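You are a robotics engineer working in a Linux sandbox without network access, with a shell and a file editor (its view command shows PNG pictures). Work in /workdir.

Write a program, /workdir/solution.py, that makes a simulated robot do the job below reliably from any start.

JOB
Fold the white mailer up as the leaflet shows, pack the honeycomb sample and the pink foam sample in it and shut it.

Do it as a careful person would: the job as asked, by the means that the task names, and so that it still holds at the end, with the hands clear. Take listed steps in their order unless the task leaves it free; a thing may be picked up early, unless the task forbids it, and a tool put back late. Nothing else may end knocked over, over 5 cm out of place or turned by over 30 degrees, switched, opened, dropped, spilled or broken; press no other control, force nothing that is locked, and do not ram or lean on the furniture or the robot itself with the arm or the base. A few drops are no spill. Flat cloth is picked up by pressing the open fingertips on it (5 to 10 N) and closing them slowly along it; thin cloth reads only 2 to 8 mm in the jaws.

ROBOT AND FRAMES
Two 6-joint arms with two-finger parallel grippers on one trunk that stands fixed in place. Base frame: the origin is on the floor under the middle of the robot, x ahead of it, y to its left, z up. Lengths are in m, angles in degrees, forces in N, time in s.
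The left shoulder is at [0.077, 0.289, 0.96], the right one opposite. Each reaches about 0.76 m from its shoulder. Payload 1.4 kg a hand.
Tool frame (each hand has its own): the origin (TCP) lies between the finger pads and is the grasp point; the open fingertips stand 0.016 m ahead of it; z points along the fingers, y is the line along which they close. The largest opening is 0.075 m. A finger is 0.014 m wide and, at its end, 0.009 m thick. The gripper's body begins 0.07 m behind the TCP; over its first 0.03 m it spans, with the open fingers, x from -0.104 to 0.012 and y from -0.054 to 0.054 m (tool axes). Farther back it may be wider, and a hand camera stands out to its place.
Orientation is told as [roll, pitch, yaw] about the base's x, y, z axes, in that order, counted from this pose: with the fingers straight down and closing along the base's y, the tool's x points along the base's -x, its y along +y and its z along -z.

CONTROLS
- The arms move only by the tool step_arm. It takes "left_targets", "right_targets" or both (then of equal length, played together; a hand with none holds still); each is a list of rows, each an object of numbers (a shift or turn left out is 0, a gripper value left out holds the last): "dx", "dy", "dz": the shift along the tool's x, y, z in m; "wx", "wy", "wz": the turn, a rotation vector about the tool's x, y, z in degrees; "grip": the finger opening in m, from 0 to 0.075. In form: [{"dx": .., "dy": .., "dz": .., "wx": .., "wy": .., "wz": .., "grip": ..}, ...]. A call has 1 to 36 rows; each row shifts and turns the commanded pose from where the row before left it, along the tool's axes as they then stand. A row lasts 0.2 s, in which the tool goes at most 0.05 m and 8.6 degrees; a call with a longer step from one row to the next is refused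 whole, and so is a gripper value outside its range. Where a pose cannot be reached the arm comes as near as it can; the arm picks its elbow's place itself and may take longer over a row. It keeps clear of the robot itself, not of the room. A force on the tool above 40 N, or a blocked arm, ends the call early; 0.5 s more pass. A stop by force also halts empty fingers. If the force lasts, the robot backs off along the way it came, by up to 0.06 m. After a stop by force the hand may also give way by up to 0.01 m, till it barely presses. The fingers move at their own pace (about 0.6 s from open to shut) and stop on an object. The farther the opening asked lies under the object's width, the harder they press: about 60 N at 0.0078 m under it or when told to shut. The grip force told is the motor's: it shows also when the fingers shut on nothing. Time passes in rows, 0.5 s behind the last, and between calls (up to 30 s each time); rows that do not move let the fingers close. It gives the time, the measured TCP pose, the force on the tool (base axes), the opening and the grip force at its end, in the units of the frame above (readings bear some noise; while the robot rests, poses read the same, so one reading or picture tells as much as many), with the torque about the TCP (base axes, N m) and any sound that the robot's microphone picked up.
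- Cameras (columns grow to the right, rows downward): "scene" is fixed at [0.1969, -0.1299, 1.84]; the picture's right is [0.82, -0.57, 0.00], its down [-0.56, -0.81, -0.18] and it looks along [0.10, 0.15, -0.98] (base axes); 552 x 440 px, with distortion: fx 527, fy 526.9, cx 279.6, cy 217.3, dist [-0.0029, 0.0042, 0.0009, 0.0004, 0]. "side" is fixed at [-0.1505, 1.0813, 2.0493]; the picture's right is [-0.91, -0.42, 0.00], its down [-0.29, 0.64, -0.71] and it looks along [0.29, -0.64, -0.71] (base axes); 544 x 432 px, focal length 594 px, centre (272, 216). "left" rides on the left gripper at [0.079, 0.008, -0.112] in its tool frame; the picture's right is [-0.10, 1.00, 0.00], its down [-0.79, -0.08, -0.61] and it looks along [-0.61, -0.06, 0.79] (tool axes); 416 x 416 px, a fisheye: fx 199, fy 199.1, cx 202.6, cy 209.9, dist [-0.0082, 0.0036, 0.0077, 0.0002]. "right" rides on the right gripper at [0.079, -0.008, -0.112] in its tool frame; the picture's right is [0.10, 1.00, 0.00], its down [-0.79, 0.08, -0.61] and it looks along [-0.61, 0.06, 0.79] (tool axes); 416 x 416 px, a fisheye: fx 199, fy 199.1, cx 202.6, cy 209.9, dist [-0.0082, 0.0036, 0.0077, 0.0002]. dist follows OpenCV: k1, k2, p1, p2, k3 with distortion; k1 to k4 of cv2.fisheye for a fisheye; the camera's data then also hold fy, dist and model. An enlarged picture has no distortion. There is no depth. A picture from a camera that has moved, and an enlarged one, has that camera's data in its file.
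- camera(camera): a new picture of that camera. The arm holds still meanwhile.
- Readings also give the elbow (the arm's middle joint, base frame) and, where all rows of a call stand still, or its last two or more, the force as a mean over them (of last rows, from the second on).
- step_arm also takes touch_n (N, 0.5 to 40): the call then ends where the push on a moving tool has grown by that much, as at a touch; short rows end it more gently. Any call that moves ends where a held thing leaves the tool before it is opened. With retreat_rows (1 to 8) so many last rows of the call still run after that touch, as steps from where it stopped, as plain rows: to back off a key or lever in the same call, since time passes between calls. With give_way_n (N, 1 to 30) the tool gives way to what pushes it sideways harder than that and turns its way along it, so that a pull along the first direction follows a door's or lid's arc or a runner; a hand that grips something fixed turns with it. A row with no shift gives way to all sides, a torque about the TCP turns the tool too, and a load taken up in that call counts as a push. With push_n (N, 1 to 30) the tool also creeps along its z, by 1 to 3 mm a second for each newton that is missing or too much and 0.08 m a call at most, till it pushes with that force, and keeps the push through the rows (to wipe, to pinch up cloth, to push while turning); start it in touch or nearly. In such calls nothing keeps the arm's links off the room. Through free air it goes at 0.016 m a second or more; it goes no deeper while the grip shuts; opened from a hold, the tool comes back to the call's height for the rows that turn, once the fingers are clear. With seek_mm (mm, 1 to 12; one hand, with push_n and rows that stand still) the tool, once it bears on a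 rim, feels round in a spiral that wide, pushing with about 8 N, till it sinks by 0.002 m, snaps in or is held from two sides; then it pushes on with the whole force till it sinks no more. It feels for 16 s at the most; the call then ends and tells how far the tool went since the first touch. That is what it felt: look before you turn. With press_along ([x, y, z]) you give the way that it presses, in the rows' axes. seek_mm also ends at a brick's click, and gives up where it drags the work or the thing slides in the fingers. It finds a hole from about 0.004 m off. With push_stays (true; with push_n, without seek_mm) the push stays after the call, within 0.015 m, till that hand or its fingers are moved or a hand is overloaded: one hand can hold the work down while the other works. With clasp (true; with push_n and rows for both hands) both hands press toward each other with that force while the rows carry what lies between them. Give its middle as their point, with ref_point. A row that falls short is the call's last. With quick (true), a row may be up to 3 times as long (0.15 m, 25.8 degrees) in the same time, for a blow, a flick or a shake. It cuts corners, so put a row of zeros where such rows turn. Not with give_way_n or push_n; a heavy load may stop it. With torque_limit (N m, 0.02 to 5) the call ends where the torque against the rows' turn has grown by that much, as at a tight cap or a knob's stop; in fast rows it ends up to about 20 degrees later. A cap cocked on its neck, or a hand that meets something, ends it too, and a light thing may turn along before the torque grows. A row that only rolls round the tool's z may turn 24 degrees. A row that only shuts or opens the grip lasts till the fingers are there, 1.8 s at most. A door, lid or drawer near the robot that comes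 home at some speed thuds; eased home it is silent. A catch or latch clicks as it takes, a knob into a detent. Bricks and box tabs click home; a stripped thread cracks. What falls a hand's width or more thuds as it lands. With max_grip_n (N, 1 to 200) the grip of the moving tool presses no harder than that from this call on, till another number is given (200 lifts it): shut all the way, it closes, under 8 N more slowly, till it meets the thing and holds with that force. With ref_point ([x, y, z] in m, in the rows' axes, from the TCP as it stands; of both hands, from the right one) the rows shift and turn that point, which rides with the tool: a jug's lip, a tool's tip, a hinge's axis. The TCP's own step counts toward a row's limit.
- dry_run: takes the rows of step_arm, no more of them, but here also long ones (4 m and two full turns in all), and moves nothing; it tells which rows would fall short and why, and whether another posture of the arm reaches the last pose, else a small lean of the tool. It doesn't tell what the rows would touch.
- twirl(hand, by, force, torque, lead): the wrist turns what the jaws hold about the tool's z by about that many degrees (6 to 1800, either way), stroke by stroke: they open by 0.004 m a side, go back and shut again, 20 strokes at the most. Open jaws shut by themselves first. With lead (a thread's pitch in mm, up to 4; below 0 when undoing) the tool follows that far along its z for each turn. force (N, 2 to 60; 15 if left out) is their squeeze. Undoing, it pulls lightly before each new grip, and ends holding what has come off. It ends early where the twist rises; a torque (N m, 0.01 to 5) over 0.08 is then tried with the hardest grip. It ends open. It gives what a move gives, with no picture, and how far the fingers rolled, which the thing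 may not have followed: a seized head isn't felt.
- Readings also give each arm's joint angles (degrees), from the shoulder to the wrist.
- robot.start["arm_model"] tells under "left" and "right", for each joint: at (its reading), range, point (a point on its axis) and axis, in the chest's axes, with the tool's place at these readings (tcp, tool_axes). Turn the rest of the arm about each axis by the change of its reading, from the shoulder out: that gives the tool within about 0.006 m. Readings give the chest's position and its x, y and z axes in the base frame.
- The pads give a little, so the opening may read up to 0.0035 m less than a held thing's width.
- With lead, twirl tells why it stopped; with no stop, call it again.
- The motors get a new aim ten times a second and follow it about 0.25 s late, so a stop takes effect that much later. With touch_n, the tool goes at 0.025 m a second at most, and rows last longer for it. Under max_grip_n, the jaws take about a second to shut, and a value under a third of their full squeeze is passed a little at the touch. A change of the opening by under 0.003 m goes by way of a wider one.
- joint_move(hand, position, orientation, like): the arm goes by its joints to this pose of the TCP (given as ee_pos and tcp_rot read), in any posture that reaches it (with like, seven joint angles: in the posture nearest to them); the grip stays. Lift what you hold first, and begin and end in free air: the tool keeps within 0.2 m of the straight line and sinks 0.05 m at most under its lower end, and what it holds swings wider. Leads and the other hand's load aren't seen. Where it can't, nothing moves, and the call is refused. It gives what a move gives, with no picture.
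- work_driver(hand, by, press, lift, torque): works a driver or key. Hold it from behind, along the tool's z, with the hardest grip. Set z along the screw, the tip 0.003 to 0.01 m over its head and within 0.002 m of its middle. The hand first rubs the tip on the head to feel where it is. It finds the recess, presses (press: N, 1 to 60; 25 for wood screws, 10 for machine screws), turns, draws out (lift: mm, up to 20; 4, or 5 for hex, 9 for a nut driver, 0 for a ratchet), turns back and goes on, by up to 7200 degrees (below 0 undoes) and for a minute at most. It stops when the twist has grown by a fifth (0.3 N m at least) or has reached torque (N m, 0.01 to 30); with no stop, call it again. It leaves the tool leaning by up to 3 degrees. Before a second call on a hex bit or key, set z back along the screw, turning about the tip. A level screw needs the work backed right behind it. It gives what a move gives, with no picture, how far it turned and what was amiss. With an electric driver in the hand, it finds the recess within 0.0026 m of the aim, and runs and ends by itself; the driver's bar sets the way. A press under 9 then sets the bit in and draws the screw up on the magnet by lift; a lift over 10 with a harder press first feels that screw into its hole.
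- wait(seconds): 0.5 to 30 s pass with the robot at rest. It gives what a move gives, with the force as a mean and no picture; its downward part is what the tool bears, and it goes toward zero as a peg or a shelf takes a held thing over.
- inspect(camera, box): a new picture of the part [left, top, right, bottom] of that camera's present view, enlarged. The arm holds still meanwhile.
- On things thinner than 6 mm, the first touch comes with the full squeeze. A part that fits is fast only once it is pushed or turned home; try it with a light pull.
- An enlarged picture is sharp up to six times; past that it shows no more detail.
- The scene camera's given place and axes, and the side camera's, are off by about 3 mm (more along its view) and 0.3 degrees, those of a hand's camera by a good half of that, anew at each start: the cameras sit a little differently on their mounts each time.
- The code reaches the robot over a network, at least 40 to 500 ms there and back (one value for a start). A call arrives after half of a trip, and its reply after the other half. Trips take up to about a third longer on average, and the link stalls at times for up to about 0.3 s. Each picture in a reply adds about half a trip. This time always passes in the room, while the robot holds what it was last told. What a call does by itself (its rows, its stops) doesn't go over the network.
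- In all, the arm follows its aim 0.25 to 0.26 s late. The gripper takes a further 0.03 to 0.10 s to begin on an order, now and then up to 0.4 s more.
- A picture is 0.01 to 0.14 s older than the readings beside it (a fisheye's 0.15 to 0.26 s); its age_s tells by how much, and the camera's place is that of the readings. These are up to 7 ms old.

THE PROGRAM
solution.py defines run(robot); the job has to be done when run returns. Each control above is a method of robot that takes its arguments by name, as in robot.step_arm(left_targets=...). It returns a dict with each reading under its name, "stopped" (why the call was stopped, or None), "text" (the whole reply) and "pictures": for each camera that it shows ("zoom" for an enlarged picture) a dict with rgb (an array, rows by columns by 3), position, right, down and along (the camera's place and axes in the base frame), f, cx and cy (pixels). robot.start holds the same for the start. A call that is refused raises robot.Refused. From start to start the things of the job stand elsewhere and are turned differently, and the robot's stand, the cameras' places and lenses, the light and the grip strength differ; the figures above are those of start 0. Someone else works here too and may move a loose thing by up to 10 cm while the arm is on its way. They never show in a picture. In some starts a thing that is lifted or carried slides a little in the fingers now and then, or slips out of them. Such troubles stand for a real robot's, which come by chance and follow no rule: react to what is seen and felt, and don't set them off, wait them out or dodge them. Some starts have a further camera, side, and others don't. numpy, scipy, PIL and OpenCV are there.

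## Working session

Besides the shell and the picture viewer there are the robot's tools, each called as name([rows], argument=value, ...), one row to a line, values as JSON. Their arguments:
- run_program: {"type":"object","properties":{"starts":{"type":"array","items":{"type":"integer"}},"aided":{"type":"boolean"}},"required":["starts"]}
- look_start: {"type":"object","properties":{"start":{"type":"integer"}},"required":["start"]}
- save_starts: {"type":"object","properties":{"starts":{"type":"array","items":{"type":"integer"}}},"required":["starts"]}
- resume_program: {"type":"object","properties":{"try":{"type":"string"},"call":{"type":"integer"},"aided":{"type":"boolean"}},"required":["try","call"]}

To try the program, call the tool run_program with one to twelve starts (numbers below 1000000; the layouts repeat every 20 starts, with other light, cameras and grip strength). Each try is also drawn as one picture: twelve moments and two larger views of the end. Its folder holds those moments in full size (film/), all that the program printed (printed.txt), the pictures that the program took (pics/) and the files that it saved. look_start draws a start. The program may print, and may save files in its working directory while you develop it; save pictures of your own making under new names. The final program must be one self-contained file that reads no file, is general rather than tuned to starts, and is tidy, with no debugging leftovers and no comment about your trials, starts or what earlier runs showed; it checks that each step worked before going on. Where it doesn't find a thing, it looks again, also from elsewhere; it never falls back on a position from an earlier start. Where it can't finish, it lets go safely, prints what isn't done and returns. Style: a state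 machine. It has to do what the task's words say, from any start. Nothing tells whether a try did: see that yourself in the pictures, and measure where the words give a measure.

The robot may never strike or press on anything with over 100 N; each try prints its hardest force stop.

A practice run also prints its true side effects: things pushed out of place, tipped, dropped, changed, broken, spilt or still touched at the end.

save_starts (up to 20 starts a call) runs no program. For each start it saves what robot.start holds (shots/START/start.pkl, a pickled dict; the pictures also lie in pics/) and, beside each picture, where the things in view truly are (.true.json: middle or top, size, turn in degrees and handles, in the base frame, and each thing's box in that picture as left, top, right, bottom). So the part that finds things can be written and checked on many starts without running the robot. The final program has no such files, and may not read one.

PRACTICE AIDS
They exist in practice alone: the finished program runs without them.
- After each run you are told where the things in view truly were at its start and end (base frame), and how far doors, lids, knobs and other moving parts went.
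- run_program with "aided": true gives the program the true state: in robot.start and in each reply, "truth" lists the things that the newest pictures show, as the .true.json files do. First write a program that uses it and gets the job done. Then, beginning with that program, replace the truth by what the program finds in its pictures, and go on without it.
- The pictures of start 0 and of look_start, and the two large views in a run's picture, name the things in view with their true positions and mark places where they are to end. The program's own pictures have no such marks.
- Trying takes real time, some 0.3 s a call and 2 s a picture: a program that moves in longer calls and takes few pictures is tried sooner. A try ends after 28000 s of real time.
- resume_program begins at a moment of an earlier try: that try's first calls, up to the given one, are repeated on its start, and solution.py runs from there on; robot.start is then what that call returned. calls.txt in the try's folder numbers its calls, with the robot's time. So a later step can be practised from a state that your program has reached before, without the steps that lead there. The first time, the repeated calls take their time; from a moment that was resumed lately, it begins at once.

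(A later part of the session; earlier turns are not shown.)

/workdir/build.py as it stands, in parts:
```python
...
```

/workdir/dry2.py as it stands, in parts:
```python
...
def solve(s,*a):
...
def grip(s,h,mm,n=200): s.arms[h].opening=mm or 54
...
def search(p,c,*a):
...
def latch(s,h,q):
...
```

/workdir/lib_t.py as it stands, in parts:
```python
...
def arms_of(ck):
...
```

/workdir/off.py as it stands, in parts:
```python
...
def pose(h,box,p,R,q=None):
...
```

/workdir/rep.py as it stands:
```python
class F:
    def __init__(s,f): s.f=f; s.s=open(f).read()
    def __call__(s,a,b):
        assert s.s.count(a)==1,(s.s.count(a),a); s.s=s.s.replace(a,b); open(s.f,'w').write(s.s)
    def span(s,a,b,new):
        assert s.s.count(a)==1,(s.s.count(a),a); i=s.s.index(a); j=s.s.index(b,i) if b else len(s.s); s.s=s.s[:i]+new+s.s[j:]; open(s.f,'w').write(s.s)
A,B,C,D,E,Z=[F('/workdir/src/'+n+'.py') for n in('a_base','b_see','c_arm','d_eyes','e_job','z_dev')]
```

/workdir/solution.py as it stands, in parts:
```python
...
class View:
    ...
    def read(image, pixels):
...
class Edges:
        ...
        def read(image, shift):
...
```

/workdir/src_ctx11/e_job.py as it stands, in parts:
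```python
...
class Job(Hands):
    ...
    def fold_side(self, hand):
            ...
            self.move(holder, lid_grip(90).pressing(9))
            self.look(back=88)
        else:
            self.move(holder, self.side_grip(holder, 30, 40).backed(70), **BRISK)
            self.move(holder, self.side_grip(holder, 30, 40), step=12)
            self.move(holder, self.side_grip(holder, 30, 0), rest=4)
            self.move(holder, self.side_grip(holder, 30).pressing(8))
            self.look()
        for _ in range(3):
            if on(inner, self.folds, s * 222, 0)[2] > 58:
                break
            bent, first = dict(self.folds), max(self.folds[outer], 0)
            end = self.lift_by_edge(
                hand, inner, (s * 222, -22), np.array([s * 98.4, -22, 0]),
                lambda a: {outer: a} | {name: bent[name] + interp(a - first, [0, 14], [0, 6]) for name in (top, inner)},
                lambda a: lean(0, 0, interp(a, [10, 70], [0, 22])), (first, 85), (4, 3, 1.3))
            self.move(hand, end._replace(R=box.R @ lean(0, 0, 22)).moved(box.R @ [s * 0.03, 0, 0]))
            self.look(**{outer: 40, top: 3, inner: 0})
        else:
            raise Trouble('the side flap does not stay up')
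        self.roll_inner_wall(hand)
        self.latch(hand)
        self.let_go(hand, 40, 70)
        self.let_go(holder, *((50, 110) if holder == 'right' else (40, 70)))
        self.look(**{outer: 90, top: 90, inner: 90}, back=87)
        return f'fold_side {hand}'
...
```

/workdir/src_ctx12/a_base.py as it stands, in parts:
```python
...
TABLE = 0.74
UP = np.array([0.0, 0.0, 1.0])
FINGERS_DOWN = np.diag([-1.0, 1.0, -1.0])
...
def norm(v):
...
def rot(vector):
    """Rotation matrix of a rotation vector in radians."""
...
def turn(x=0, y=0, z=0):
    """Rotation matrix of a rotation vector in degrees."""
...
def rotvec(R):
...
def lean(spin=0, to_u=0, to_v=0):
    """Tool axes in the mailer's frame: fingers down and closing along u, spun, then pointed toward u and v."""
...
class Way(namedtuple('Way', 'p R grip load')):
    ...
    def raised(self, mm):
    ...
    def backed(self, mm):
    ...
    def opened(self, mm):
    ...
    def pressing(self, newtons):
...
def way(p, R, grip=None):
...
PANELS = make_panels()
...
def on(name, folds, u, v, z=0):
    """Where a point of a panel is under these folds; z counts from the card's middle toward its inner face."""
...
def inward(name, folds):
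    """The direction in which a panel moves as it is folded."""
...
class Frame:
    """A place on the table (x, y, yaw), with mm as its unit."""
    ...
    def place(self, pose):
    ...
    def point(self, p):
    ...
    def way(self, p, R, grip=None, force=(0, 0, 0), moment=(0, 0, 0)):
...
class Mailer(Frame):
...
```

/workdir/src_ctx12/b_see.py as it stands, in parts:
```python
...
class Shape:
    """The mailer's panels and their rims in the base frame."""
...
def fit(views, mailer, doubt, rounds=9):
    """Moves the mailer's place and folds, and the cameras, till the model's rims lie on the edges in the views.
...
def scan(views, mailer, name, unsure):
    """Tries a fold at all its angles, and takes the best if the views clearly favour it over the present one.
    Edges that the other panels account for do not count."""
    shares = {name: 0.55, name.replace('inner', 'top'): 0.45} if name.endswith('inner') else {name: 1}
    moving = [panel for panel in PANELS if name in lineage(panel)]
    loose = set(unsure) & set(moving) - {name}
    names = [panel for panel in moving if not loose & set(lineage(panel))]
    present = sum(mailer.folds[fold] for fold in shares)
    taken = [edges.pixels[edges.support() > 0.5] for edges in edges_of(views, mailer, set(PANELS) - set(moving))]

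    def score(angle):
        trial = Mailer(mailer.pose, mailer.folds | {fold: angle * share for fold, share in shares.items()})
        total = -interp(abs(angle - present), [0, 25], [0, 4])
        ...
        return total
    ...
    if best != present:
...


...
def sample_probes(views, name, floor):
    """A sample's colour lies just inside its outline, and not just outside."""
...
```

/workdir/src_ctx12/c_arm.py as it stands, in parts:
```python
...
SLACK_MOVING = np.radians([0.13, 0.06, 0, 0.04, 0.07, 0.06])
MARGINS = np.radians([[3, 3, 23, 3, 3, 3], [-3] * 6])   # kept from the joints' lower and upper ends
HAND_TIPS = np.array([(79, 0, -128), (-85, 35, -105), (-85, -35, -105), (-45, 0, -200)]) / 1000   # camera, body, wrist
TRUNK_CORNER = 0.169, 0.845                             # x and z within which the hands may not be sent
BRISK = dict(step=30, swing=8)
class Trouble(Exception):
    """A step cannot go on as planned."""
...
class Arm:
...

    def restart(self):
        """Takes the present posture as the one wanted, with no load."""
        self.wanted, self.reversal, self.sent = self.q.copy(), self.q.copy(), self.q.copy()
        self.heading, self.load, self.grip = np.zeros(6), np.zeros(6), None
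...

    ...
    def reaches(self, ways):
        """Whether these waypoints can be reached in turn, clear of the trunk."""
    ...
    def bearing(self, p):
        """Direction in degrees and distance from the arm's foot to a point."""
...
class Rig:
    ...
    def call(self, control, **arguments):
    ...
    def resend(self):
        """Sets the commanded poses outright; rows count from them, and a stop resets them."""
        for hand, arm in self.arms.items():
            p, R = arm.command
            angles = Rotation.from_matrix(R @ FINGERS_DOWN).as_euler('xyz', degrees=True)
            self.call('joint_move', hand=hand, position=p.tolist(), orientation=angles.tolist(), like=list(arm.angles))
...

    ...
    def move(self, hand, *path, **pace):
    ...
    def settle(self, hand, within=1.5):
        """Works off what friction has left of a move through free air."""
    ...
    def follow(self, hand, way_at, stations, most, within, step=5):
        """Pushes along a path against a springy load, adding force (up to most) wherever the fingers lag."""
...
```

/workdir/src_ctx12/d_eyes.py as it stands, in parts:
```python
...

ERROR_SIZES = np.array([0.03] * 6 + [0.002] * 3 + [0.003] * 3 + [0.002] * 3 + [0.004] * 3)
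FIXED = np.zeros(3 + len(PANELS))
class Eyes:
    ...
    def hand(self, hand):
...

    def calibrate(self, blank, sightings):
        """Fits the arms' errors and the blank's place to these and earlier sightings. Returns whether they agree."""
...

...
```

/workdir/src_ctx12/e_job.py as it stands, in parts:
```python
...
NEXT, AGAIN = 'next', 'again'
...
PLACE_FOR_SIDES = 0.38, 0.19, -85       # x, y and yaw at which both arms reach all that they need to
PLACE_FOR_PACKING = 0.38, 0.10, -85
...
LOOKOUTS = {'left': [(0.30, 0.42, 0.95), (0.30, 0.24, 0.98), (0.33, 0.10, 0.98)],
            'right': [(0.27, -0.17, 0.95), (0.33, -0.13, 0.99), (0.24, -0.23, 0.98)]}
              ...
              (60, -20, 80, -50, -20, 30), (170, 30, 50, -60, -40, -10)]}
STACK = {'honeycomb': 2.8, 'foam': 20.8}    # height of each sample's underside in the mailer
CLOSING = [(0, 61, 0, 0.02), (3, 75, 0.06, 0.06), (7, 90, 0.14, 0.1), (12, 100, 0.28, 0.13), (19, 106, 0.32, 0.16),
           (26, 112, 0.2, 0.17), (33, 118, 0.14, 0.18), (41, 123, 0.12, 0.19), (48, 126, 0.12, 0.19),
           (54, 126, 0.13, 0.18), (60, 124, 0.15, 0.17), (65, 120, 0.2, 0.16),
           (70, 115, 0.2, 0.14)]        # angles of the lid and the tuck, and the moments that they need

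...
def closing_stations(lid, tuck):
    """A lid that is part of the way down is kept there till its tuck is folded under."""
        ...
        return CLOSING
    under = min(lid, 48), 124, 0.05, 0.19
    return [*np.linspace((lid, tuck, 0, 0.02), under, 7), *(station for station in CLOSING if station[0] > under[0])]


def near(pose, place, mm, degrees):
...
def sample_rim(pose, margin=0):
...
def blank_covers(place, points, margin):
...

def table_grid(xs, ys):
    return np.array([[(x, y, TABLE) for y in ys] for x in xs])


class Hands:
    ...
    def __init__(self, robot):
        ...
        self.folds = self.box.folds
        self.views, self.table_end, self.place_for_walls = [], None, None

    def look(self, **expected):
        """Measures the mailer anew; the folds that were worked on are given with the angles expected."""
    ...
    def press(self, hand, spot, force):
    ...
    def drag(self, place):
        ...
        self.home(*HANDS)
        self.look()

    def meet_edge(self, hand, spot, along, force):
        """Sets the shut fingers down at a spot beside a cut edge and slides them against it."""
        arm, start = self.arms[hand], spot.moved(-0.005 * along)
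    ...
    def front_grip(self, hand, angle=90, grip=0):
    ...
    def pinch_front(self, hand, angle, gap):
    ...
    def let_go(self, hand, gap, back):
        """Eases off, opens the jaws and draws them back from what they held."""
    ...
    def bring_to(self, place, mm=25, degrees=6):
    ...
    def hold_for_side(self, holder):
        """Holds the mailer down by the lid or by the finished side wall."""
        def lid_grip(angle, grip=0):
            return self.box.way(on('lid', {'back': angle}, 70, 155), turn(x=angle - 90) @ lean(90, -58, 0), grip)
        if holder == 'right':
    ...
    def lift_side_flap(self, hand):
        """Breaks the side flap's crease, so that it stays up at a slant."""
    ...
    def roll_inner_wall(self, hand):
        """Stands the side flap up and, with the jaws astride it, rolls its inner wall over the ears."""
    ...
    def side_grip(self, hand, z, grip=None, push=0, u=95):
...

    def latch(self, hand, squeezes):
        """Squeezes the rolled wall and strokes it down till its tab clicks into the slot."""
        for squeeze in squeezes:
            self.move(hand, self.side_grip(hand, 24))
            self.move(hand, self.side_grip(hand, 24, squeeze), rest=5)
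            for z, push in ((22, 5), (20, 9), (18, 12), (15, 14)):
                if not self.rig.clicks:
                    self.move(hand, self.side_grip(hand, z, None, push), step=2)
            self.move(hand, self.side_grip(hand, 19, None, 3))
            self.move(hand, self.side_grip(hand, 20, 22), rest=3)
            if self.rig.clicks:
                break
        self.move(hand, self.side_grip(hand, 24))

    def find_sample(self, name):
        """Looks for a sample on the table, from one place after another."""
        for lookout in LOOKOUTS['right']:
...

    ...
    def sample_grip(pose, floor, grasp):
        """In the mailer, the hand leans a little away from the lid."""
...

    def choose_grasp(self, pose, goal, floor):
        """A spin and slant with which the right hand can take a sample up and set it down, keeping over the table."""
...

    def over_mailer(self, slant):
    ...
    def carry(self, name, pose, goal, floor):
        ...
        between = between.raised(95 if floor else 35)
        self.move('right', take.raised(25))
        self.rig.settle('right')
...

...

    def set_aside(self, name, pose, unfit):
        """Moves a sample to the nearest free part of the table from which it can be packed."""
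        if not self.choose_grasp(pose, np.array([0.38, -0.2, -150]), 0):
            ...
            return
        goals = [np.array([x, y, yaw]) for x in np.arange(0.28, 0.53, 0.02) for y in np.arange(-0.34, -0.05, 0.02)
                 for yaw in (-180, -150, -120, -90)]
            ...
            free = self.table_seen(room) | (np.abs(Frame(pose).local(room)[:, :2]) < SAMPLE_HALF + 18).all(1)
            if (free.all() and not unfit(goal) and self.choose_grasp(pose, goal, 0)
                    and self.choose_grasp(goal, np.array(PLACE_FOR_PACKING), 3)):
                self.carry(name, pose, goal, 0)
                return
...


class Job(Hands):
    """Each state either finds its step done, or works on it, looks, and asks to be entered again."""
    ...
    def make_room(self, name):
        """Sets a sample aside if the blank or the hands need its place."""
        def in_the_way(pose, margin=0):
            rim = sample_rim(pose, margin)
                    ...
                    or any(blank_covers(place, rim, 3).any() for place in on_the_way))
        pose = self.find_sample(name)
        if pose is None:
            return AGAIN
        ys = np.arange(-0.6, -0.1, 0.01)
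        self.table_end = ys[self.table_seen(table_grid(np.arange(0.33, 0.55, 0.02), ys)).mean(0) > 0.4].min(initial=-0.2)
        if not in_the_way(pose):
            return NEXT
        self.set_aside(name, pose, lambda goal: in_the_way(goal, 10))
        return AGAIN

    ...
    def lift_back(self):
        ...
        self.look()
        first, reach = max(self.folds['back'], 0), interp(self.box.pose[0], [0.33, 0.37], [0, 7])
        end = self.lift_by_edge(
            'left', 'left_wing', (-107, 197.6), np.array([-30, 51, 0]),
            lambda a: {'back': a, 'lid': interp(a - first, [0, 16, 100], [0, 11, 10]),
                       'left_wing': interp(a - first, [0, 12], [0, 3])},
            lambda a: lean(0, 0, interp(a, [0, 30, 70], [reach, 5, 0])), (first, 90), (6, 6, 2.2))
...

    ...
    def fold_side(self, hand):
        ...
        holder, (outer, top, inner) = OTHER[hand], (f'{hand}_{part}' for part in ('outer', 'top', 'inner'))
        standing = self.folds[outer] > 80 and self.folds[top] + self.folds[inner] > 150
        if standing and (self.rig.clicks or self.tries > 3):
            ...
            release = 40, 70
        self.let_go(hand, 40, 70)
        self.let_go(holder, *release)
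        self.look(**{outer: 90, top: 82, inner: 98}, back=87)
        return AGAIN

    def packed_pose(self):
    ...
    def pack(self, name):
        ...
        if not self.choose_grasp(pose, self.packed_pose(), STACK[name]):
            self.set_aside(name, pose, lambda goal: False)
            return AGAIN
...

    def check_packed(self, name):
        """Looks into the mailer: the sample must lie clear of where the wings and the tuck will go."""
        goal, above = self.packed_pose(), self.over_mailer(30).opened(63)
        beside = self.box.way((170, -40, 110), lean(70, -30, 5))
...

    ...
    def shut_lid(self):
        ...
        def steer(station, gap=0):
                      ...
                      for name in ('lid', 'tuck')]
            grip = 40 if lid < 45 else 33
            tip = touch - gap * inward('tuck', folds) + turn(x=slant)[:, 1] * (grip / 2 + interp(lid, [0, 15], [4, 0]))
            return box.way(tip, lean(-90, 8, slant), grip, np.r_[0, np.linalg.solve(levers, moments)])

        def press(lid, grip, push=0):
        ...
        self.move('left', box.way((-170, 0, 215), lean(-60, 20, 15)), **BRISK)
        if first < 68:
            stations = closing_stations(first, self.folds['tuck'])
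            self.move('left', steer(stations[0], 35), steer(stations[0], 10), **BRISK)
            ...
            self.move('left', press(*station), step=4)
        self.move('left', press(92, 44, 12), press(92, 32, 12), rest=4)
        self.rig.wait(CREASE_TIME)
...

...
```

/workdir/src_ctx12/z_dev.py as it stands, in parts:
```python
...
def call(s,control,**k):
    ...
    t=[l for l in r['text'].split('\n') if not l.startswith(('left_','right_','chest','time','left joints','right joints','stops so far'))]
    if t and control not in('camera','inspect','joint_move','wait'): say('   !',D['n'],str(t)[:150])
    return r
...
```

```bash
cd /workdir && cat > /tmp/p.py <<'EOF'
from rep import *
# 1 tracker
B('''    shares = {name: 0.55, name.replace('inner', 'top'): 0.45} if name.endswith('inner') else {name: 1}
''','''    shares = {name: 0.55, name.replace('inner', 'top'): 0.45} if name.endswith('inner') else {name: 1}
    if len(shares) > 1 and mailer.folds[name.replace('inner', 'outer')] > 80:   # only a rolled-in flap stays upright
        mailer.folds.update(zip(shares, (98, 82)))
        return
''')
# 2 lid grip
E("turn(x=angle - 90) @ lean(90, -58, 0), grip)","turn(x=0.7 * (angle - 90)) @ lean(90, -70, 0), grip)")
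C("[[3, 3, 23, 3, 3, 3]","[[3, 3, 33, 3, 3, 3]")
# 3 calibration
D("ERROR_SIZES = np.array([0.03] * 6 + [0.002] * 3 + [0.003] * 3 + [0.002] * 3 + [0.004] * 3)",
  "ERROR_SIZES = np.r_[0.008, 0.015, 0.015, 0.06, 0.05, 0.06, [0.003] * 6, 0.015, 0.006, [0.004] * 4]")
D('''    def calibrate(self, blank, sightings):''','''    def misplacement(self, hand, blank):
        """The level shift from where the arm's model has the fingertips to where the hand's camera puts them."""
        view, tip = self.hand(hand), self.rig.arms[hand].tip()[0]
        lens, axes = view.lens, view.axes
        view.doubt = np.repeat((0.008, 0.03), 3)
        _, (points,) = fit([view], blank, FIXED, rounds=11)
        return (view.lens + view.axes @ axes.T @ (tip - lens) - tip) * [1, 1, 0] * (points > 55)

    def calibrate(self, blank, sightings):''')
E('''[0.33, 0.37], [0, 7])
''','''[0.33, 0.37], [0, 7])
        self.move('left', self.box.way(on('left_wing', {'back': first}, -112, 208) + 45 * UP, lean(0, 0, reach), 0),
                  rest=5, **BRISK)
        self.box.place(self.box.pose - self.eyes.misplacement('left', self.box))
''')
# 7 resend
C.span('''        for hand, arm in self.arms.items():
            p, R = arm.command
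            angles''','''
    def restart(self):
        for arm in self''','''        for _ in range(3):
            if not any([self.set_command(arm)['stopped'] for arm in self.arms.values()]):
                return
        raise Trouble('the arms are held back')

    def set_command(self, arm):
        (p, R), arm.grip = arm.command, None
        angles = Rotation.from_matrix(R @ FINGERS_DOWN).as_euler('xyz', degrees=True).tolist()
        return self.call('joint_move', hand=arm.hand, position=p.tolist(), orientation=angles, like=list(arm.angles))
''')
Z("if t and control not in('camera','inspect','joint_move','wait'):","if t and (control not in('camera','inspect','joint_move','wait') or r.get('stopped')):")
# 8 latch
E.span('''    def latch(self, hand, squeezes):''','''
    def find_sample''','''    def latch(self, hand, squeezes):
        """Squeezes the rolled wall and strokes it down till its tab clicks into the slot."""
        for newtons in squeezes:
            self.move(hand, self.side_grip(hand, 24))
            self.rig.grip(hand, 0, 30)
            self.rig.grip(hand, 0, newtons)
            for z, push in ((22, 5), (20, 9), (18, 12), (15, 14)):
                if not self.rig.clicks:
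                    self.move(hand, self.side_grip(hand, z, None, push), step=2)
            self.move(hand, self.side_grip(hand, 19, None, 3))
            self.rig.grip(hand, 22)
            if self.rig.clicks:
                self.latched.add(hand)
                break
        self.move(hand, self.side_grip(hand, 24))
''')
E("self.views, self.table_end, self.place_for_walls = [], None, None","self.views, self.table_end, self.place_for_walls, self.latched = [], None, None, set()")
E.span('''        standing = self.folds[outer] > 80 and''','''        self.let_go(hand, 40, 70)
        self.let_go(holder, *release)
        self.look(**{outer''','''        if self.folds[outer] > 80 and (hand in self.latched or self.tries > 3):
            return NEXT
        self.bring_to(PLACE_FOR_SIDES)
        self.hold_for_side(holder)
        self.rig.clicks, release = 0, (50, 110) if holder == 'right' else (40, 70)
        if self.folds[outer] > 80:
            self.move(hand, self.side_grip(hand, 40, 34).backed(70), **BRISK)
        else:
            self.latched.discard(hand)
            self.lift_side_flap(hand)
            self.roll_inner_wall(hand)
        self.move(hand, self.side_grip(hand, 40, 34, 2, 91), self.side_grip(hand, 24, 34, 2, 91), step=4)
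        self.latch(hand, (14, 8))
        if not self.rig.clicks:     # a front wall that leans out holds the tab up with its ear
            self.rig.grip(hand, 0, 25)
            self.let_go(holder, *release)
            self.pinch_front(holder, 89, 40)
            self.move(holder, self.front_grip(holder, 89).pressing(9))
            self.latch(hand, (14, 20, 8))
            release = 40, 70
''')
# 4, 5 routes
C("TRUNK_CORNER =","HAND_BULK = np.array([[(-58, -48, -86), (58, 48, 20)], [(-110, -60, -216), (100, 60, -86)]]) / 1000   # with a sample\nTRUNK_CORNER =")
E.span('''    def choose_grasp(self''','''        self.move('right', take.raised(25))''','''    def over_mailer(self, goal, slant):
        return self.sample_grip(np.r_[Frame(goal).point((0, -14, 0))[:2], goal[2]], 88, (0, slant))

    def route(self, pose, goal, floor, grasp):
        """Where the hand takes a sample up, turns it, comes over its goal and sets it down."""
        take, put = self.sample_grip(pose, 0, grasp), self.sample_grip(goal, floor, (0, grasp[1]))
        beside = Frame(goal).point((190, -45, 0)) if floor else (take.p + put.p) / 2
        between = self.sample_grip(np.r_[beside[:2], self.arms['right'].bearing(beside)[0] - 180], 0, (0, grasp[1]))
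        if floor:
            return take, between.raised(95), self.over_mailer(goal, grasp[1]), put
        return take, between.raised(35), put.raised(35), put

    def brushes_mailer(self, path):
        """Whether the hand would touch the standing parts of the mailer along a path."""
        rims = Shape(self.box).points
        rims = rims[rims[:, 2] > TABLE + 0.03]
        for a, b in zip(path, path[1:]):
            for k in np.linspace(0, 1, 9):
                spots = (rims - a.p - k * (b.p - a.p)) @ a.R @ rot(k * rotvec(a.R.T @ b.R))
                if any(((spots > low) & (spots < high)).all(1).any() for low, high in HAND_BULK):
                    return True
        return False

    def choose_grasp(self, pose, goal, floor):
        """A spin and slant with which the right hand can carry a sample, over the table and clear of the mailer."""
        for slant in (30, 20, 10, 40, 0, -10, -20):
            for spin in (0, 180):
                take, between, above, put = self.route(pose, goal, floor, (spin, slant))
                bulk = np.vstack([end.p + HAND_TIPS @ end.R.T for end in (take, put)])
                path = [way(LOOKOUTS['right'][0], FINGERS_DOWN), take.raised(110), take, take.raised(35), between]
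                if (((bulk[:, 0] < 0.3) | (bulk[:, 1] > self.table_end + 0.02)).all()
                        and self.arms['right'].reaches([take.raised(80), take, put.raised(70), put])
                        and not self.brushes_mailer(path if floor else path + [above, put])):
                    return spin, slant
        return None

    def carry(self, name, pose, goal, floor):
        """Takes a sample to a goal, unless it turns out to have been moved or slips out of the jaws."""
        arm, grasp = self.arms['right'], self.choose_grasp(pose, goal, floor)
        self.move('right', self.sample_grip(pose, 0, grasp).opened(75).raised(110), **BRISK)
        self.move('right', self.sample_grip(pose, 0, grasp).raised(45), rest=5)
        seen, score = search(sample_probes([self.eyes.hand('right')], name, 0), pose, (0.03, 0.03, 20), (0.006, 0.006, 6))
        if score < 0.35 or not near(seen, pose, 20, 15):
            self.move('right', self.sample_grip(pose, 0, grasp).raised(110), **BRISK)
            return False
        take, between, above, put = self.route(seen, goal, floor, grasp)
''')
E("goal, above = self.packed_pose(), self.over_mailer(30).opened(63)","goal, before = self.packed_pose(), self.box.pose\n        above = self.over_mailer(goal, 30).opened(63)")
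E('''        self.look()
        return NEXT if score > 0.3''','''        self.look()
        if not near(self.box.pose, before, 12, 5):
            return AGAIN
        return NEXT if score > 0.3''')
E('''            if (free.all() and not unfit(goal) and self.choose_grasp(pose, goal, 0)
                    and self.choose_grasp(goal, np.array(PLACE_FOR_PACKING), 3)):
''','''            if free.all() and norm(goal[:2] - pose[:2]) > 0.03 and suits(goal) and self.choose_grasp(pose, goal, 0):
''')
E("def set_aside(self, name, pose, unfit):","def set_aside(self, name, pose, suits):")
E("Moves a sample to the nearest free part of the table from which it can be packed.","Moves a sample to the nearest free part of the table that suits.")
E("np.arange(0.28, 0.53, 0.02) for y","np.arange(0.3, 0.53, 0.02) for y")
E("self.set_aside(name, pose, lambda goal: in_the_way(goal, 10))","self.set_aside(name, pose,\n                       lambda goal: not in_the_way(goal, 10) and self.choose_grasp(goal, np.array(PLACE_FOR_PACKING), 3))")
E("self.set_aside(name, pose, lambda goal: False)","self.set_aside(name, pose, lambda goal: self.choose_grasp(goal, self.packed_pose(), STACK[name]))")
# 6 closing
E('''           (26, 112, 0.2, 0.17), (33, 118, 0.14, 0.18), (41, 123, 0.12, 0.19), (48, 126, 0.12, 0.19),
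           (54, 126, 0.13, 0.18), (60, 124, 0.15, 0.17), (65, 120, 0.2, 0.16),
           (70, 115, 0.2, 0.14)] ''','''           (26, 111, 0.2, 0.17), (33, 116, 0.14, 0.18), (41, 120, 0.12, 0.18), (48, 122, 0.12, 0.18),
           (54, 122, 0.13, 0.17), (60, 121, 0.15, 0.16), (65, 118, 0.2, 0.15),
           (70, 114, 0.2, 0.14)] ''')
E("under = min(lid, 48), 124, 0.05, 0.19","under = min(lid, 48), 122, 0.05, 0.18")
E('''            grip = 40 if lid < 45 else 33
            tip = touch - gap * inward('tuck', folds) + turn(x=slant)[:, 1] * (grip / 2 + interp(lid, [0, 15], [4, 0]))
            return box.way(tip, lean(-90, 8, slant), grip, np.r_''','''            tip = touch - gap * inward('tuck', folds) + turn(x=slant)[:, 1] * (19 + interp(lid, [0, 15], [4, 0]))
            return box.way(tip, lean(-90, 8, slant), 38, np.r_''')
E.span('''        if first < 68:
            stations''','''        self.move('left', press(92, 44, 12)''','''        if first + self.folds['tuck'] < 158 and first < 68:     # the tuck is not behind the front wall yet
            stations = closing_stations(first, self.folds['tuck'])
            self.move('left', steer(stations[0], 35), steer(stations[0], 10), **BRISK)
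            self.rig.settle('left')
            self.rig.follow('left', steer, stations, 9, 5)
            self.move('left', press(73, 38, 3), step=4)
        else:
            self.move('left', press(min(first, 73), 75).raised(50), press(min(first, 73), 75), **BRISK)
        for lid, push in ((77, 3), (82, 4), (88, 5), (91, 8), (92, 12)):
            self.move('left', press(lid, 75, push), step=4)
''')
EOF
PYTHONPATH=.:$PYTHONPATH python /tmp/p.py && cat lib_t.py && cat dry2.py | head -80; ls runs | tail -14
```

```text
import pickle,glob,json,sys,numpy as np,cv2
import build
exec(build.source(),globals())
np.set_printoptions(precision=1,suppress=True,linewidth=200)
def arms_of(ck):
    d=pickle.load(open(glob.glob('/workdir/runs/'+ck+'.ck')[0],'rb')); A={}
    for h in HANDS: a=A[h]=Arm.__new__(Arm); a.__dict__.update(d['arms'][h])
    return A,d
"""offline kinematic run of the job: dry2.py START [first-state]"""
import build,pickle,json,glob,sys,geo,os
exec(build.source())
np.set_printoptions(precision=1,suppress=True,linewidth=200)
i=int(sys.argv[1]); T={}
for f in glob.glob(f'shots/{i}/pics/*.true.json'):
    for x in json.load(open(f))['things']: T[x['name']]=x
tr=lambda n:np.r_[T[n]['centre'][:2],T[n]['yaw']]
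SM={'honeycomb':tr('honeycomb sample'),'foam':tr('pink foam sample')}
class R_:
    start=pickle.load(open(f'shots/{i}/start.pkl','rb')); Refused=KeyError
class K:
    def __init__(s,a): s.a=a
    def fk(s,q,full):
        p,R,pts,axs=s.a.chain(q); return p,R,np.vstack([np.cross(axs,p-pts).T,axs.T]),pts
G={'PANELS':{k:(0,0,0,p.outline) for k,p in PANELS.items()},'frame':panel_frame}
Rig.call=lambda s,*a,**k:None
_solve=Arm.solve; MISS=[0]
def solve(s,*a):
    q,m=_solve(s,*a)
    if sys._getframe(1).f_code.co_name=='move_both': MISS[0]=max(MISS[0],m)
    return q,m
Arm.solve=solve
_aim=Arm.aim
def aim(s,q,l): p=_aim(s,q,l); return p+(q,s.sent)
Arm.aim=aim
def send(s,plan,rest):
    worst={}; bt=(999,); qs={h:[] for h in plan[0]}
    for n,row in enumerate(plan):
        for h,(p,g) in row.items():
            a=s.arms[h]; a.q=p[2]; qs[h].append(np.degrees(a.q))
            if g is not None: a.opening=max(g,2.8)
        if n%2 and n<len(plan)-1: continue
        parts={h:geo.armpts(K(a),a.q,a.opening/1000) for h,a in s.arms.items()}
        for h,(p,g) in row.items():
            a=s.arms[h]; C={('CMD'+k,'slab'):np.maximum(P[:,0]-.169,P[:,2]-.845).min()*1000 for k,P in geo.armpts(K(a),p[3],a.opening/1000).items()}
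            C.update(geo.clear(G,parts[h],job.box.origin,job.box.R,job.folds))
            for (k,pn),d in C.items():
                if k in('f','shank') and pn!='slab' and (a.load.any() or not os.environ.get('F')): continue
                if d<(0 if k in('f','shank') else 7): key=f'{h[0]}.{k}/{pn}'; worst[key]=min(worst.get(key,(99,)),(round(d),n))
        bt=min(bt,geo.between(parts['left'],parts['right'])+(n,))
    lim=any(np.abs(np.array(q)[:,3]).max()>82 or np.abs(np.array(q)[:,5]).max()>110 or np.abs(np.array(q)[:,4]-90).max()>82 or np.array(q)[:,2].min()<45 or np.array(q)[:,2].max()>170 for q in qs.values())
    f=sys._getframe(1)
    while f.f_code.co_name in('move','move_both'): f=f.f_back
    if worst or lim or bt[0]<35 or MISS[0]>1e-3: print(' ',f.f_code.co_name,f.f_lineno,f'/{len(plan)}',{h[0]:' '.join(f'{a:.0f}..{b:.0f}' for a,b in zip(np.min(q,0)[2:],np.max(q,0)[2:])) for h,q in qs.items()} if lim else '',' '.join(f'{k}={d}@{n}' for k,(d,n) in worst.items()),bt if bt[0]<35 else '',f'MISS {MISS[0]*1e3:.0f}' if MISS[0]>1e-3 else '')
    MISS[0]=0
Rig.resend=lambda s:None; Rig.send=send; Rig.settle=lambda *a:None
def grip(s,h,mm,n=200): s.arms[h].opening=mm or 54
Rig.grip=grip
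Eyes.hand=Eyes.overhead=lambda *a:None; Eyes.sight=lambda *a:1; Eyes.calibrate=lambda *a:True; Eyes.align_scene=Eyes.measure=lambda *a:None
mailer_probes=lambda *a:'box'; sample_probes=lambda v,n,f:(n,f)
def search(p,c,*a):
    if p=='box': return tr('white mailer'),1
    return SM[p[0]],1*(not p[1] or norm(SM[p[0]][:2]-c[:2])<.02)
def table_seen(s,P):
    ok=(P[...,1]>tr('white mailer')[1]-.55)&(P[...,0]>.2)
    for p in SM.values(): ok&=~(np.abs(Frame(p).local(P)[...,:2])<SAMPLE_HALF+5).all(-1)
    return ok
Hands.table_seen=table_seen
_carry=Hands.carry
def carry(s,n,p,g,f): print('   carry',n,p*[1e3,1e3,1],g*[1e3,1e3,1],s.choose_grasp(p,g,f)); _carry(s,n,p,g,f); SM[n]=g; return True
Hands.carry=carry
Hands.meet_edge=lambda s,h,spot,*a:(s.move(h,spot.raised(50),spot),spot.p)[1]
_latch=Hands.latch
def latch(s,h,q):
    _latch(s,h,q); s.rig.clicks=int(not os.environ.get('NOCLICK') or len(q)>2)
Hands.latch=latch
job=Job(R_()); state='survey'; last=None; XW=os.environ.get('XW'); job.eyes.rounds=[1]
def rec(s,st): raise
Job.recover=rec
while state and not(len(sys.argv)>2 and state.startswith(sys.argv[2])):
    if os.environ.get('SKIP') and state in('lift_back','calibrate fine'): state='pack honeycomb'; job.box.place(PLACE_FOR_PACKING); job.folds.update({k:90 for k in PANELS if '_' in k and 'wing' not in k},front=85,back=87); job.home(*HANDS)
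    if state!=last and len(sys.argv)<3: print(state)
    if XW and state.startswith('calibrate'): job.place_for_walls[0]=float(XW)
    if state=='fold_side left' and state!=last: job.folds['back']=66
    if state!=last and os.environ.get('BENT') and state.startswith('fold_side'): h=state.split()[1]; job.folds.update({h+'_outer':52,h+'_top':36,h+'_inner':71})
    if state!=last and os.environ.get('LID') and state=='shut_lid': job.folds.update(lid=float(os.environ['LID']),tuck=59 if float(os.environ['LID'])<68 else 110)
    last=state; state=job.step(state)
064_start0
064_start1
064_start11
064_start12
064_start13
064_start19
064_start2
064_start3
064_start4
064_start6
064_start8
064_start9
065_start4
066_start11
```

```bash
cd /workdir && cat > /tmp/fm.py <<'EOF'
from lib_t import *
import time
A,d=arms_of('064_start12/*_pack_honeycomb')
j=Job.__new__(Job); j.arms=A; j.box=Mailer(PLACE_FOR_PACKING,d['box'][1]); j.folds=j.box.folds; j.table_end=-0.4
A['right'].wanted=A['right'].solve(np.array(LOOKOUTS['right'][0]),FINGERS_DOWN)[0]
t=time.time()
for y in np.arange(-0.04,-0.36,-0.04):
    print(f'{y:.2f}',' | '.join(''.join('.' if not (g:=j.choose_grasp(np.array([x,y,yaw]),j.packed_pose(),3)) else str(abs(g[1])//10) for yaw in range(-90,90,30)) for x in np.arange(0.24,0.62,0.04)))
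print(time.time()-t)
print(j.choose_grasp(np.array([0.519,-0.08,29]),j.packed_pose(),20))
EOF
OMP_NUM_THREADS=1 PYTHONPATH=.:$PYTHONPATH python /tmp/fm.py; sed -i 's/^Eyes.hand=Eyes.overhead=/Eyes.misplacement=lambda *a:np.zeros(3); Eyes.hand=Eyes.overhead=/; s/_latch(s,h,q); s.rig.clicks=int(not os.environ.get(.NOCLICK.) or len(q)>2)/_latch(s,h,q); s.rig.clicks=int(not os.environ.get("NOCLICK") or len(q)>2); s.rig.clicks and s.latched.add(h)/' dry2.py; OMP_NUM_THREADS=1 python dry2.py 12 2>&1 | cut -c1-170 | tail -70
```

```text
-0.04 333... | .23..4 | ...... | ...... | ...... | ...... | ...... | ...... | ...... | ......
-0.08 333... | 332..3 | 333233 | 333333 | 431433 | ...... | .....4 | 3..... | ...... | ......
-0.12 33.... | 332..3 | 333233 | 333333 | 333333 | 332333 | 332333 | 32.333 | 3..333 | ...333
-0.16 33.... | 331..3 | 333233 | 333333 | 333333 | 333333 | 333333 | 323333 | 3.2333 | ..3333
-0.20 33.... | 33...3 | 333233 | 333333 | 333333 | 333333 | 333333 | 323333 | 333333 | ..3333
-0.24 3..... | 33...3 | 333233 | 333333 | 333333 | 333333 | 333333 | 333333 | 333333 | .33333
-0.28 3..... | 33...3 | .33233 | .33333 | .33331 | .33331 | .33331 | .33331 | .33331 | .3333.
-0.32 3..... | 33...3 | .33233 | .33333 | .3333. | .3332. | .3332. | .3332. | .3332. | .3332.
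41.0352668762207
None
survey
calibrate rough
make_room honeycomb
make_room foam
   carry foam [ 492.  -73. -169.] [ 520. -100. -180.] (0, 30)
place_blank
calibrate fine
lift_back
tip_blank
  tip_blank 1386 /14  l.body/tuck=-1@10 l.body/lid=1@12 l.body/left_wing=1@13  
  tip_blank 1388 /12  l.body/tuck=0@0  
fold_front
  fold_front 1415 /2  l.cam/front=2@1 l.cam/left_front_ear=3@1  
  fold_front 1415 /6  l.cam/front=-1@2 l.cam/left_front_ear=-1@5 l.body/front=7@5  
  fold_front 1415 /6  l.body/front=-1@4 l.cam/front=-1@0 l.cam/left_front_ear=-1@0  
  fold_front 1416 /12 {'l': '72..137 13..85 42..60 -73..-53'} l.body/front=-1@0 l.cam/front=-1@0 l.cam/left_front_ear=-1@2 l.cam/base=6@4  MISS 1
  fold_front 1419 /15 {'l': '72..147 -1..85 42..67 -73..-50'} l.cam/base=6@8 l.cam/front=-1@12 l.cam/left_front_ear=-1@10 l.body/front=-1@12  
  press 975 /5  r.body/right_inner=4@0  
  let_go 1072 /2  l.body/front=0@0 l.cam/front=-1@0 l.cam/left_front_ear=-1@0  
  let_go 1073 /3  l.cam/front=0@0 l.cam/left_front_ear=-1@0  
  unpress 978 /6  r.body/right_inner=4@0  
fold_back
  fold_back 1441 /20 {'l': '40..107 51..82 67..96 -23..62'}   
fold_ears left
  fold_ears 1471 /15  l.body/left_wing=7@14  
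fold_ears right
  fold_ears 1471 /15  r.body/right_wing=6@14  
fold_side left
fold_side right
pack honeycomb
   carry honeycomb [ 368. -232. -121.] [385.  100.4 -85. ] (0, 30)
  carry 1247 /15  r.wrist/tuck=5@14  
check_packed honeycomb
pack foam
   carry foam [ 520. -100. -180.] [385.  100.4 -85. ] (0, 30)
check_packed foam
fold_tuck
fold_wing right
  follow 773 /3  r.body/right_wing=5@2  
  fold_wing 1588 /1  r.body/right_wing=5@0  
  fold_wing 1590 /19  r.body/right_wing=5@0  
fold_wing left
shut_lid
```

```bash
cd /workdir && cat > /tmp/p.py <<'EOF'
from rep import *
E.span('''    def brushes_mailer(self, path):''','''    def choose_grasp(self''','')
E('''def table_grid(xs, ys):''','''def brushes(mailer, path):
    """Whether the hand would touch the standing parts of a mailer along a path."""
    rims = Shape(mailer).points
    rims = rims[rims[:, 2] > TABLE + 0.03]
    for a, b in zip(path, path[1:]):
        for k in np.linspace(0, 1, 9):
            spots = (rims - a.p - k * (b.p - a.p)) @ a.R @ rot(k * rotvec(a.R.T @ b.R))
            if any(((spots > low) & (spots < high)).all(1).any() for low, high in HAND_BULK):
                return True
    return False


def table_grid(xs, ys):''')
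E("and not self.brushes_mailer(path if floor else path + [above, put])):","and not brushes(mailer, path if floor else path + [above, put])):")
E('''        for slant in (30, 20, 10, 40, 0, -10, -20):''','''        mailer = Mailer([*Frame(goal).point((0, -5, 0))[:2], goal[2]], OPEN_BOX) if floor else self.box
        for slant in (30, 20, 10, 40, 0, -10, -20):''')
E("STACK = {","OPEN_BOX = {name: 88 for name in PANELS if not name.endswith(('base', 'lid', 'tuck', 'wing'))}\nSTACK = {")
E.span('''        def in_the_way(pose, margin=0):''','''        pose = self.find_sample(name)
        if pose is None:
            return AGAIN''','''        def well_placed(pose, margin=10):
            rim = sample_rim(pose, margin)
            on_the_way = np.linspace(self.box.pose, self.place_for_walls, 5)
            return (not any(blank_covers(place, rim, 30).any() for place in (self.place_for_walls, PLACE_FOR_SIDES))
                    and not any(blank_covers(place, rim, 3).any() for place in on_the_way)
                    and self.choose_grasp(pose, np.array(PLACE_FOR_PACKING), STACK[name]))
''')
E.span('''        if not in_the_way(pose):''','''        return AGAIN

    def place_blank''','''        if well_placed(pose, 0):
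            return NEXT
        self.set_aside(name, pose, well_placed)
''')
E("Sets a sample aside if the blank or the hands need its place.","Sets a sample aside if the blank or the hands need its place, or if it could not be packed from there.")
EOF
PYTHONPATH=.:$PYTHONPATH python /tmp/p.py; for s in 0 1 2 3 4 5 6 7 8 9 10 11 12 13 14 15 16 17 18 19; do echo "== $s"; SKIP=1 OMP_NUM_THREADS=1 python dry2.py $s fold_tuck 2>&1 | grep -v "wrist/tuck" | cut -c1-150 | tail -9; done
```

```text
== 0
   carry honeycomb [ 477. -117. -173.] [385.  100.4 -85. ] (0, 30)
   carry foam [ 349. -198. -133.] [385.  100.4 -85. ] (0, 30)
== 1
   carry honeycomb [ 360. -284.   16.] [385.  100.4 -85. ] (180, 30)
   carry foam [ 500. -159. -178.] [385.  100.4 -85. ] (0, 30)
== 2
   carry honeycomb [ 426. -273.  -38.] [385.  100.4 -85. ] (180, 30)
   carry foam [ 578. -295. -157.] [385.  100.4 -85. ] (0, 30)
== 3
  survey 1294 /1 {'r': '88..88 83..83 89..89 26..26'}   
   carry honeycomb [ 266. -246.   96.] [385.  100.4 -85. ] (0, 30)
  carry 1236 /12 {'r': '108..132 61..70 93..118 34..115'}   
  carry 1237 /4 {'r': '134..139 44..57 118..118 115..115'}   
  carry 1243 /1 {'r': '141..141 38..38 118..118 115..115'}   
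  carry 1245 /5 {'r': '141..142 31..37 118..118 115..115'}   
  carry 1250 /3 {'r': '140..141 34..41 118..118 115..115'}   
  carry 1250 /24 {'r': '128..140 12..40 90..120 -0..111'}   
   carry foam [ 395. -238. -124.] [385.  100.4 -85. ] (0, 30)
== 4
   carry honeycomb [ 439. -214.   53.] [385.  100.4 -85. ] (180, 30)
   carry foam [ 571. -188.  -37.] [385.  100.4 -85. ] (180, 30)
== 5
   carry honeycomb [ 328. -190.   29.] [385.  100.4 -85. ] (180, 30)
   carry foam [ 491. -204.   88.] [385.  100.4 -85. ] (180, 30)
== 6
   carry honeycomb [ 340. -236. -135.] [385.  100.4 -85. ] (0, 30)
   carry foam [ 511. -169.  -63.] [385.  100.4 -85. ] (0, 30)
  carry 1236 /15 {'r': '48..104 59..85 61..88 -109..18'}   
  carry 1237 /4 {'r': '50..56 74..82 61..61 -109..-109'}   
== 7
   carry honeycomb [ 289. -193.  -43.] [385.  100.4 -85. ] (180, 20)
   carry foam [ 453. -149.  153.] [385.  100.4 -85. ] (0, 30)
== 8
   carry honeycomb [ 268. -160. -103.] [385.  100.4 -85. ] (0, 30)
   carry foam [ 372. -289.  164.] [385.  100.4 -85. ] (0, 30)
== 9
   carry honeycomb [ 294. -115.   53.] [ 320. -140. -180.] (180, 20)
   carry foam [484.  35. 161.] [520. -80. -90.] (0, 30)
   carry honeycomb [ 320. -140. -180.] [385.  100.4 -85. ] (0, 20)
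   carry foam [520. -80. -90.] [385.  100.4 -85. ] (0, 30)
== 10
   carry foam [319. -73.  -7.] [ 300. -120. -180.] (180, 10)
   carry honeycomb [ 454. -172.   14.] [385.  100.4 -85. ] (180, 30)
   carry foam [ 300. -120. -180.] [385.  100.4 -85. ] (0, 10)
  carry 1250 /13  r.body/tuck=5@4  
== 11
   carry honeycomb [ 278. -309.  -87.] [385.  100.4 -85. ] (0, 30)
  carry 1236 /13 {'r': '109..133 53..68 62..89 -111..18'}   
  carry 1237 /4 {'r': '134..139 42..55 62..62 -111..-111'}   
  carry 1243 /1 {'r': '141..141 37..37 62..62 -111..-111'}   
  carry 1245 /5 {'r': '141..142 30..35 62..62 -111..-111'}   
  carry 1250 /3 {'r': '140..141 33..39 62..62 -111..-111'}   
   carry foam [ 494. -243.   66.] [385.  100.4 -85. ] (180, 30)
== 12
   carry foam [ 492.  -73. -169.] [ 520. -100. -180.] (0, 30)
   carry honeycomb [ 368. -232. -121.] [385.  100.4 -85. ] (0, 30)
   carry foam [ 520. -100. -180.] [385.  100.4 -85. ] (0, 30)
== 13
  drag 1011 /5  l.CMDcam/slab=-1@4 l.cam/slab=6@4  
  drag 1012 /13  l.CMDcam/slab=1@0 l.cam/slab=6@0  
   carry honeycomb [ 282. -213.  -83.] [385.  100.4 -85. ] (0, 30)
   carry foam [ 462. -171.   97.] [385.  100.4 -85. ] (180, 30)
== 14
   carry honeycomb [ 448. -252.   76.] [385.  100.4 -85. ] (180, 30)
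   carry foam [ 561. -263.   45.] [385.  100.4 -85. ] (180, 30)
== 15
   carry honeycomb [ 566. -186.  129.] [385.  100.4 -85. ] (0, 20)
  carry 1236 /11 {'r': '40..102 62..72 91..108 29..64'}   
  carry 1237 /4 {'r': '44..52 58..68 108..108 64..64'}   
   carry foam [ 445. -225.  125.] [385.  100.4 -85. ] (0, 30)
== 16
   carry honeycomb [455. -13. 161.] [ 360. -120. -180.] (0, 30)
   carry honeycomb [ 360. -120. -180.] [385.  100.4 -85. ] (0, 30)
   carry foam [ 483. -175.   93.] [385.  100.4 -85. ] (180, 10)
  carry 1250 /13  r.body/tuck=5@4  
== 17
   carry foam [404. -75.  30.] [ 500. -100. -150.] (180, 30)
   carry honeycomb [ 384. -205. -142.] [385.  100.4 -85. ] (0, 30)
   carry foam [ 500. -100. -150.] [385.  100.4 -85. ] (0, 30)
== 18
  survey 1294 /1 {'r': '92..92 83..83 91..91 -43..-43'}   
  survey 1295 /12 {'r': '97..116 72..82 90..91 -39..31'}   
   carry honeycomb [ 381. -276. -162.] [385.  100.4 -85. ] (0, 30)
   carry foam [ 539. -329.  -54.] [385.  100.4 -85. ] (180, 30)
== 19
  survey 1294 /2 {'r': '96..100 83..83 90..90 -34..-31'}   
   carry honeycomb [ 420. -144.   72.] [385.  100.4 -85. ] (180, 30)
   carry foam [605. -82.  38.] [520. -80. -90.] (180, 30)
  carry 1236 /12 {'r': '42..102 47..68 81..90 -16..23'}   
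   carry foam [520. -80. -90.] [385.  100.4 -85. ] (0, 30)
```

```bash
cd /workdir && python build.py dev && python -c "import ast;ast.parse(open('solution.py').read())"
```

```text
(no output)
```

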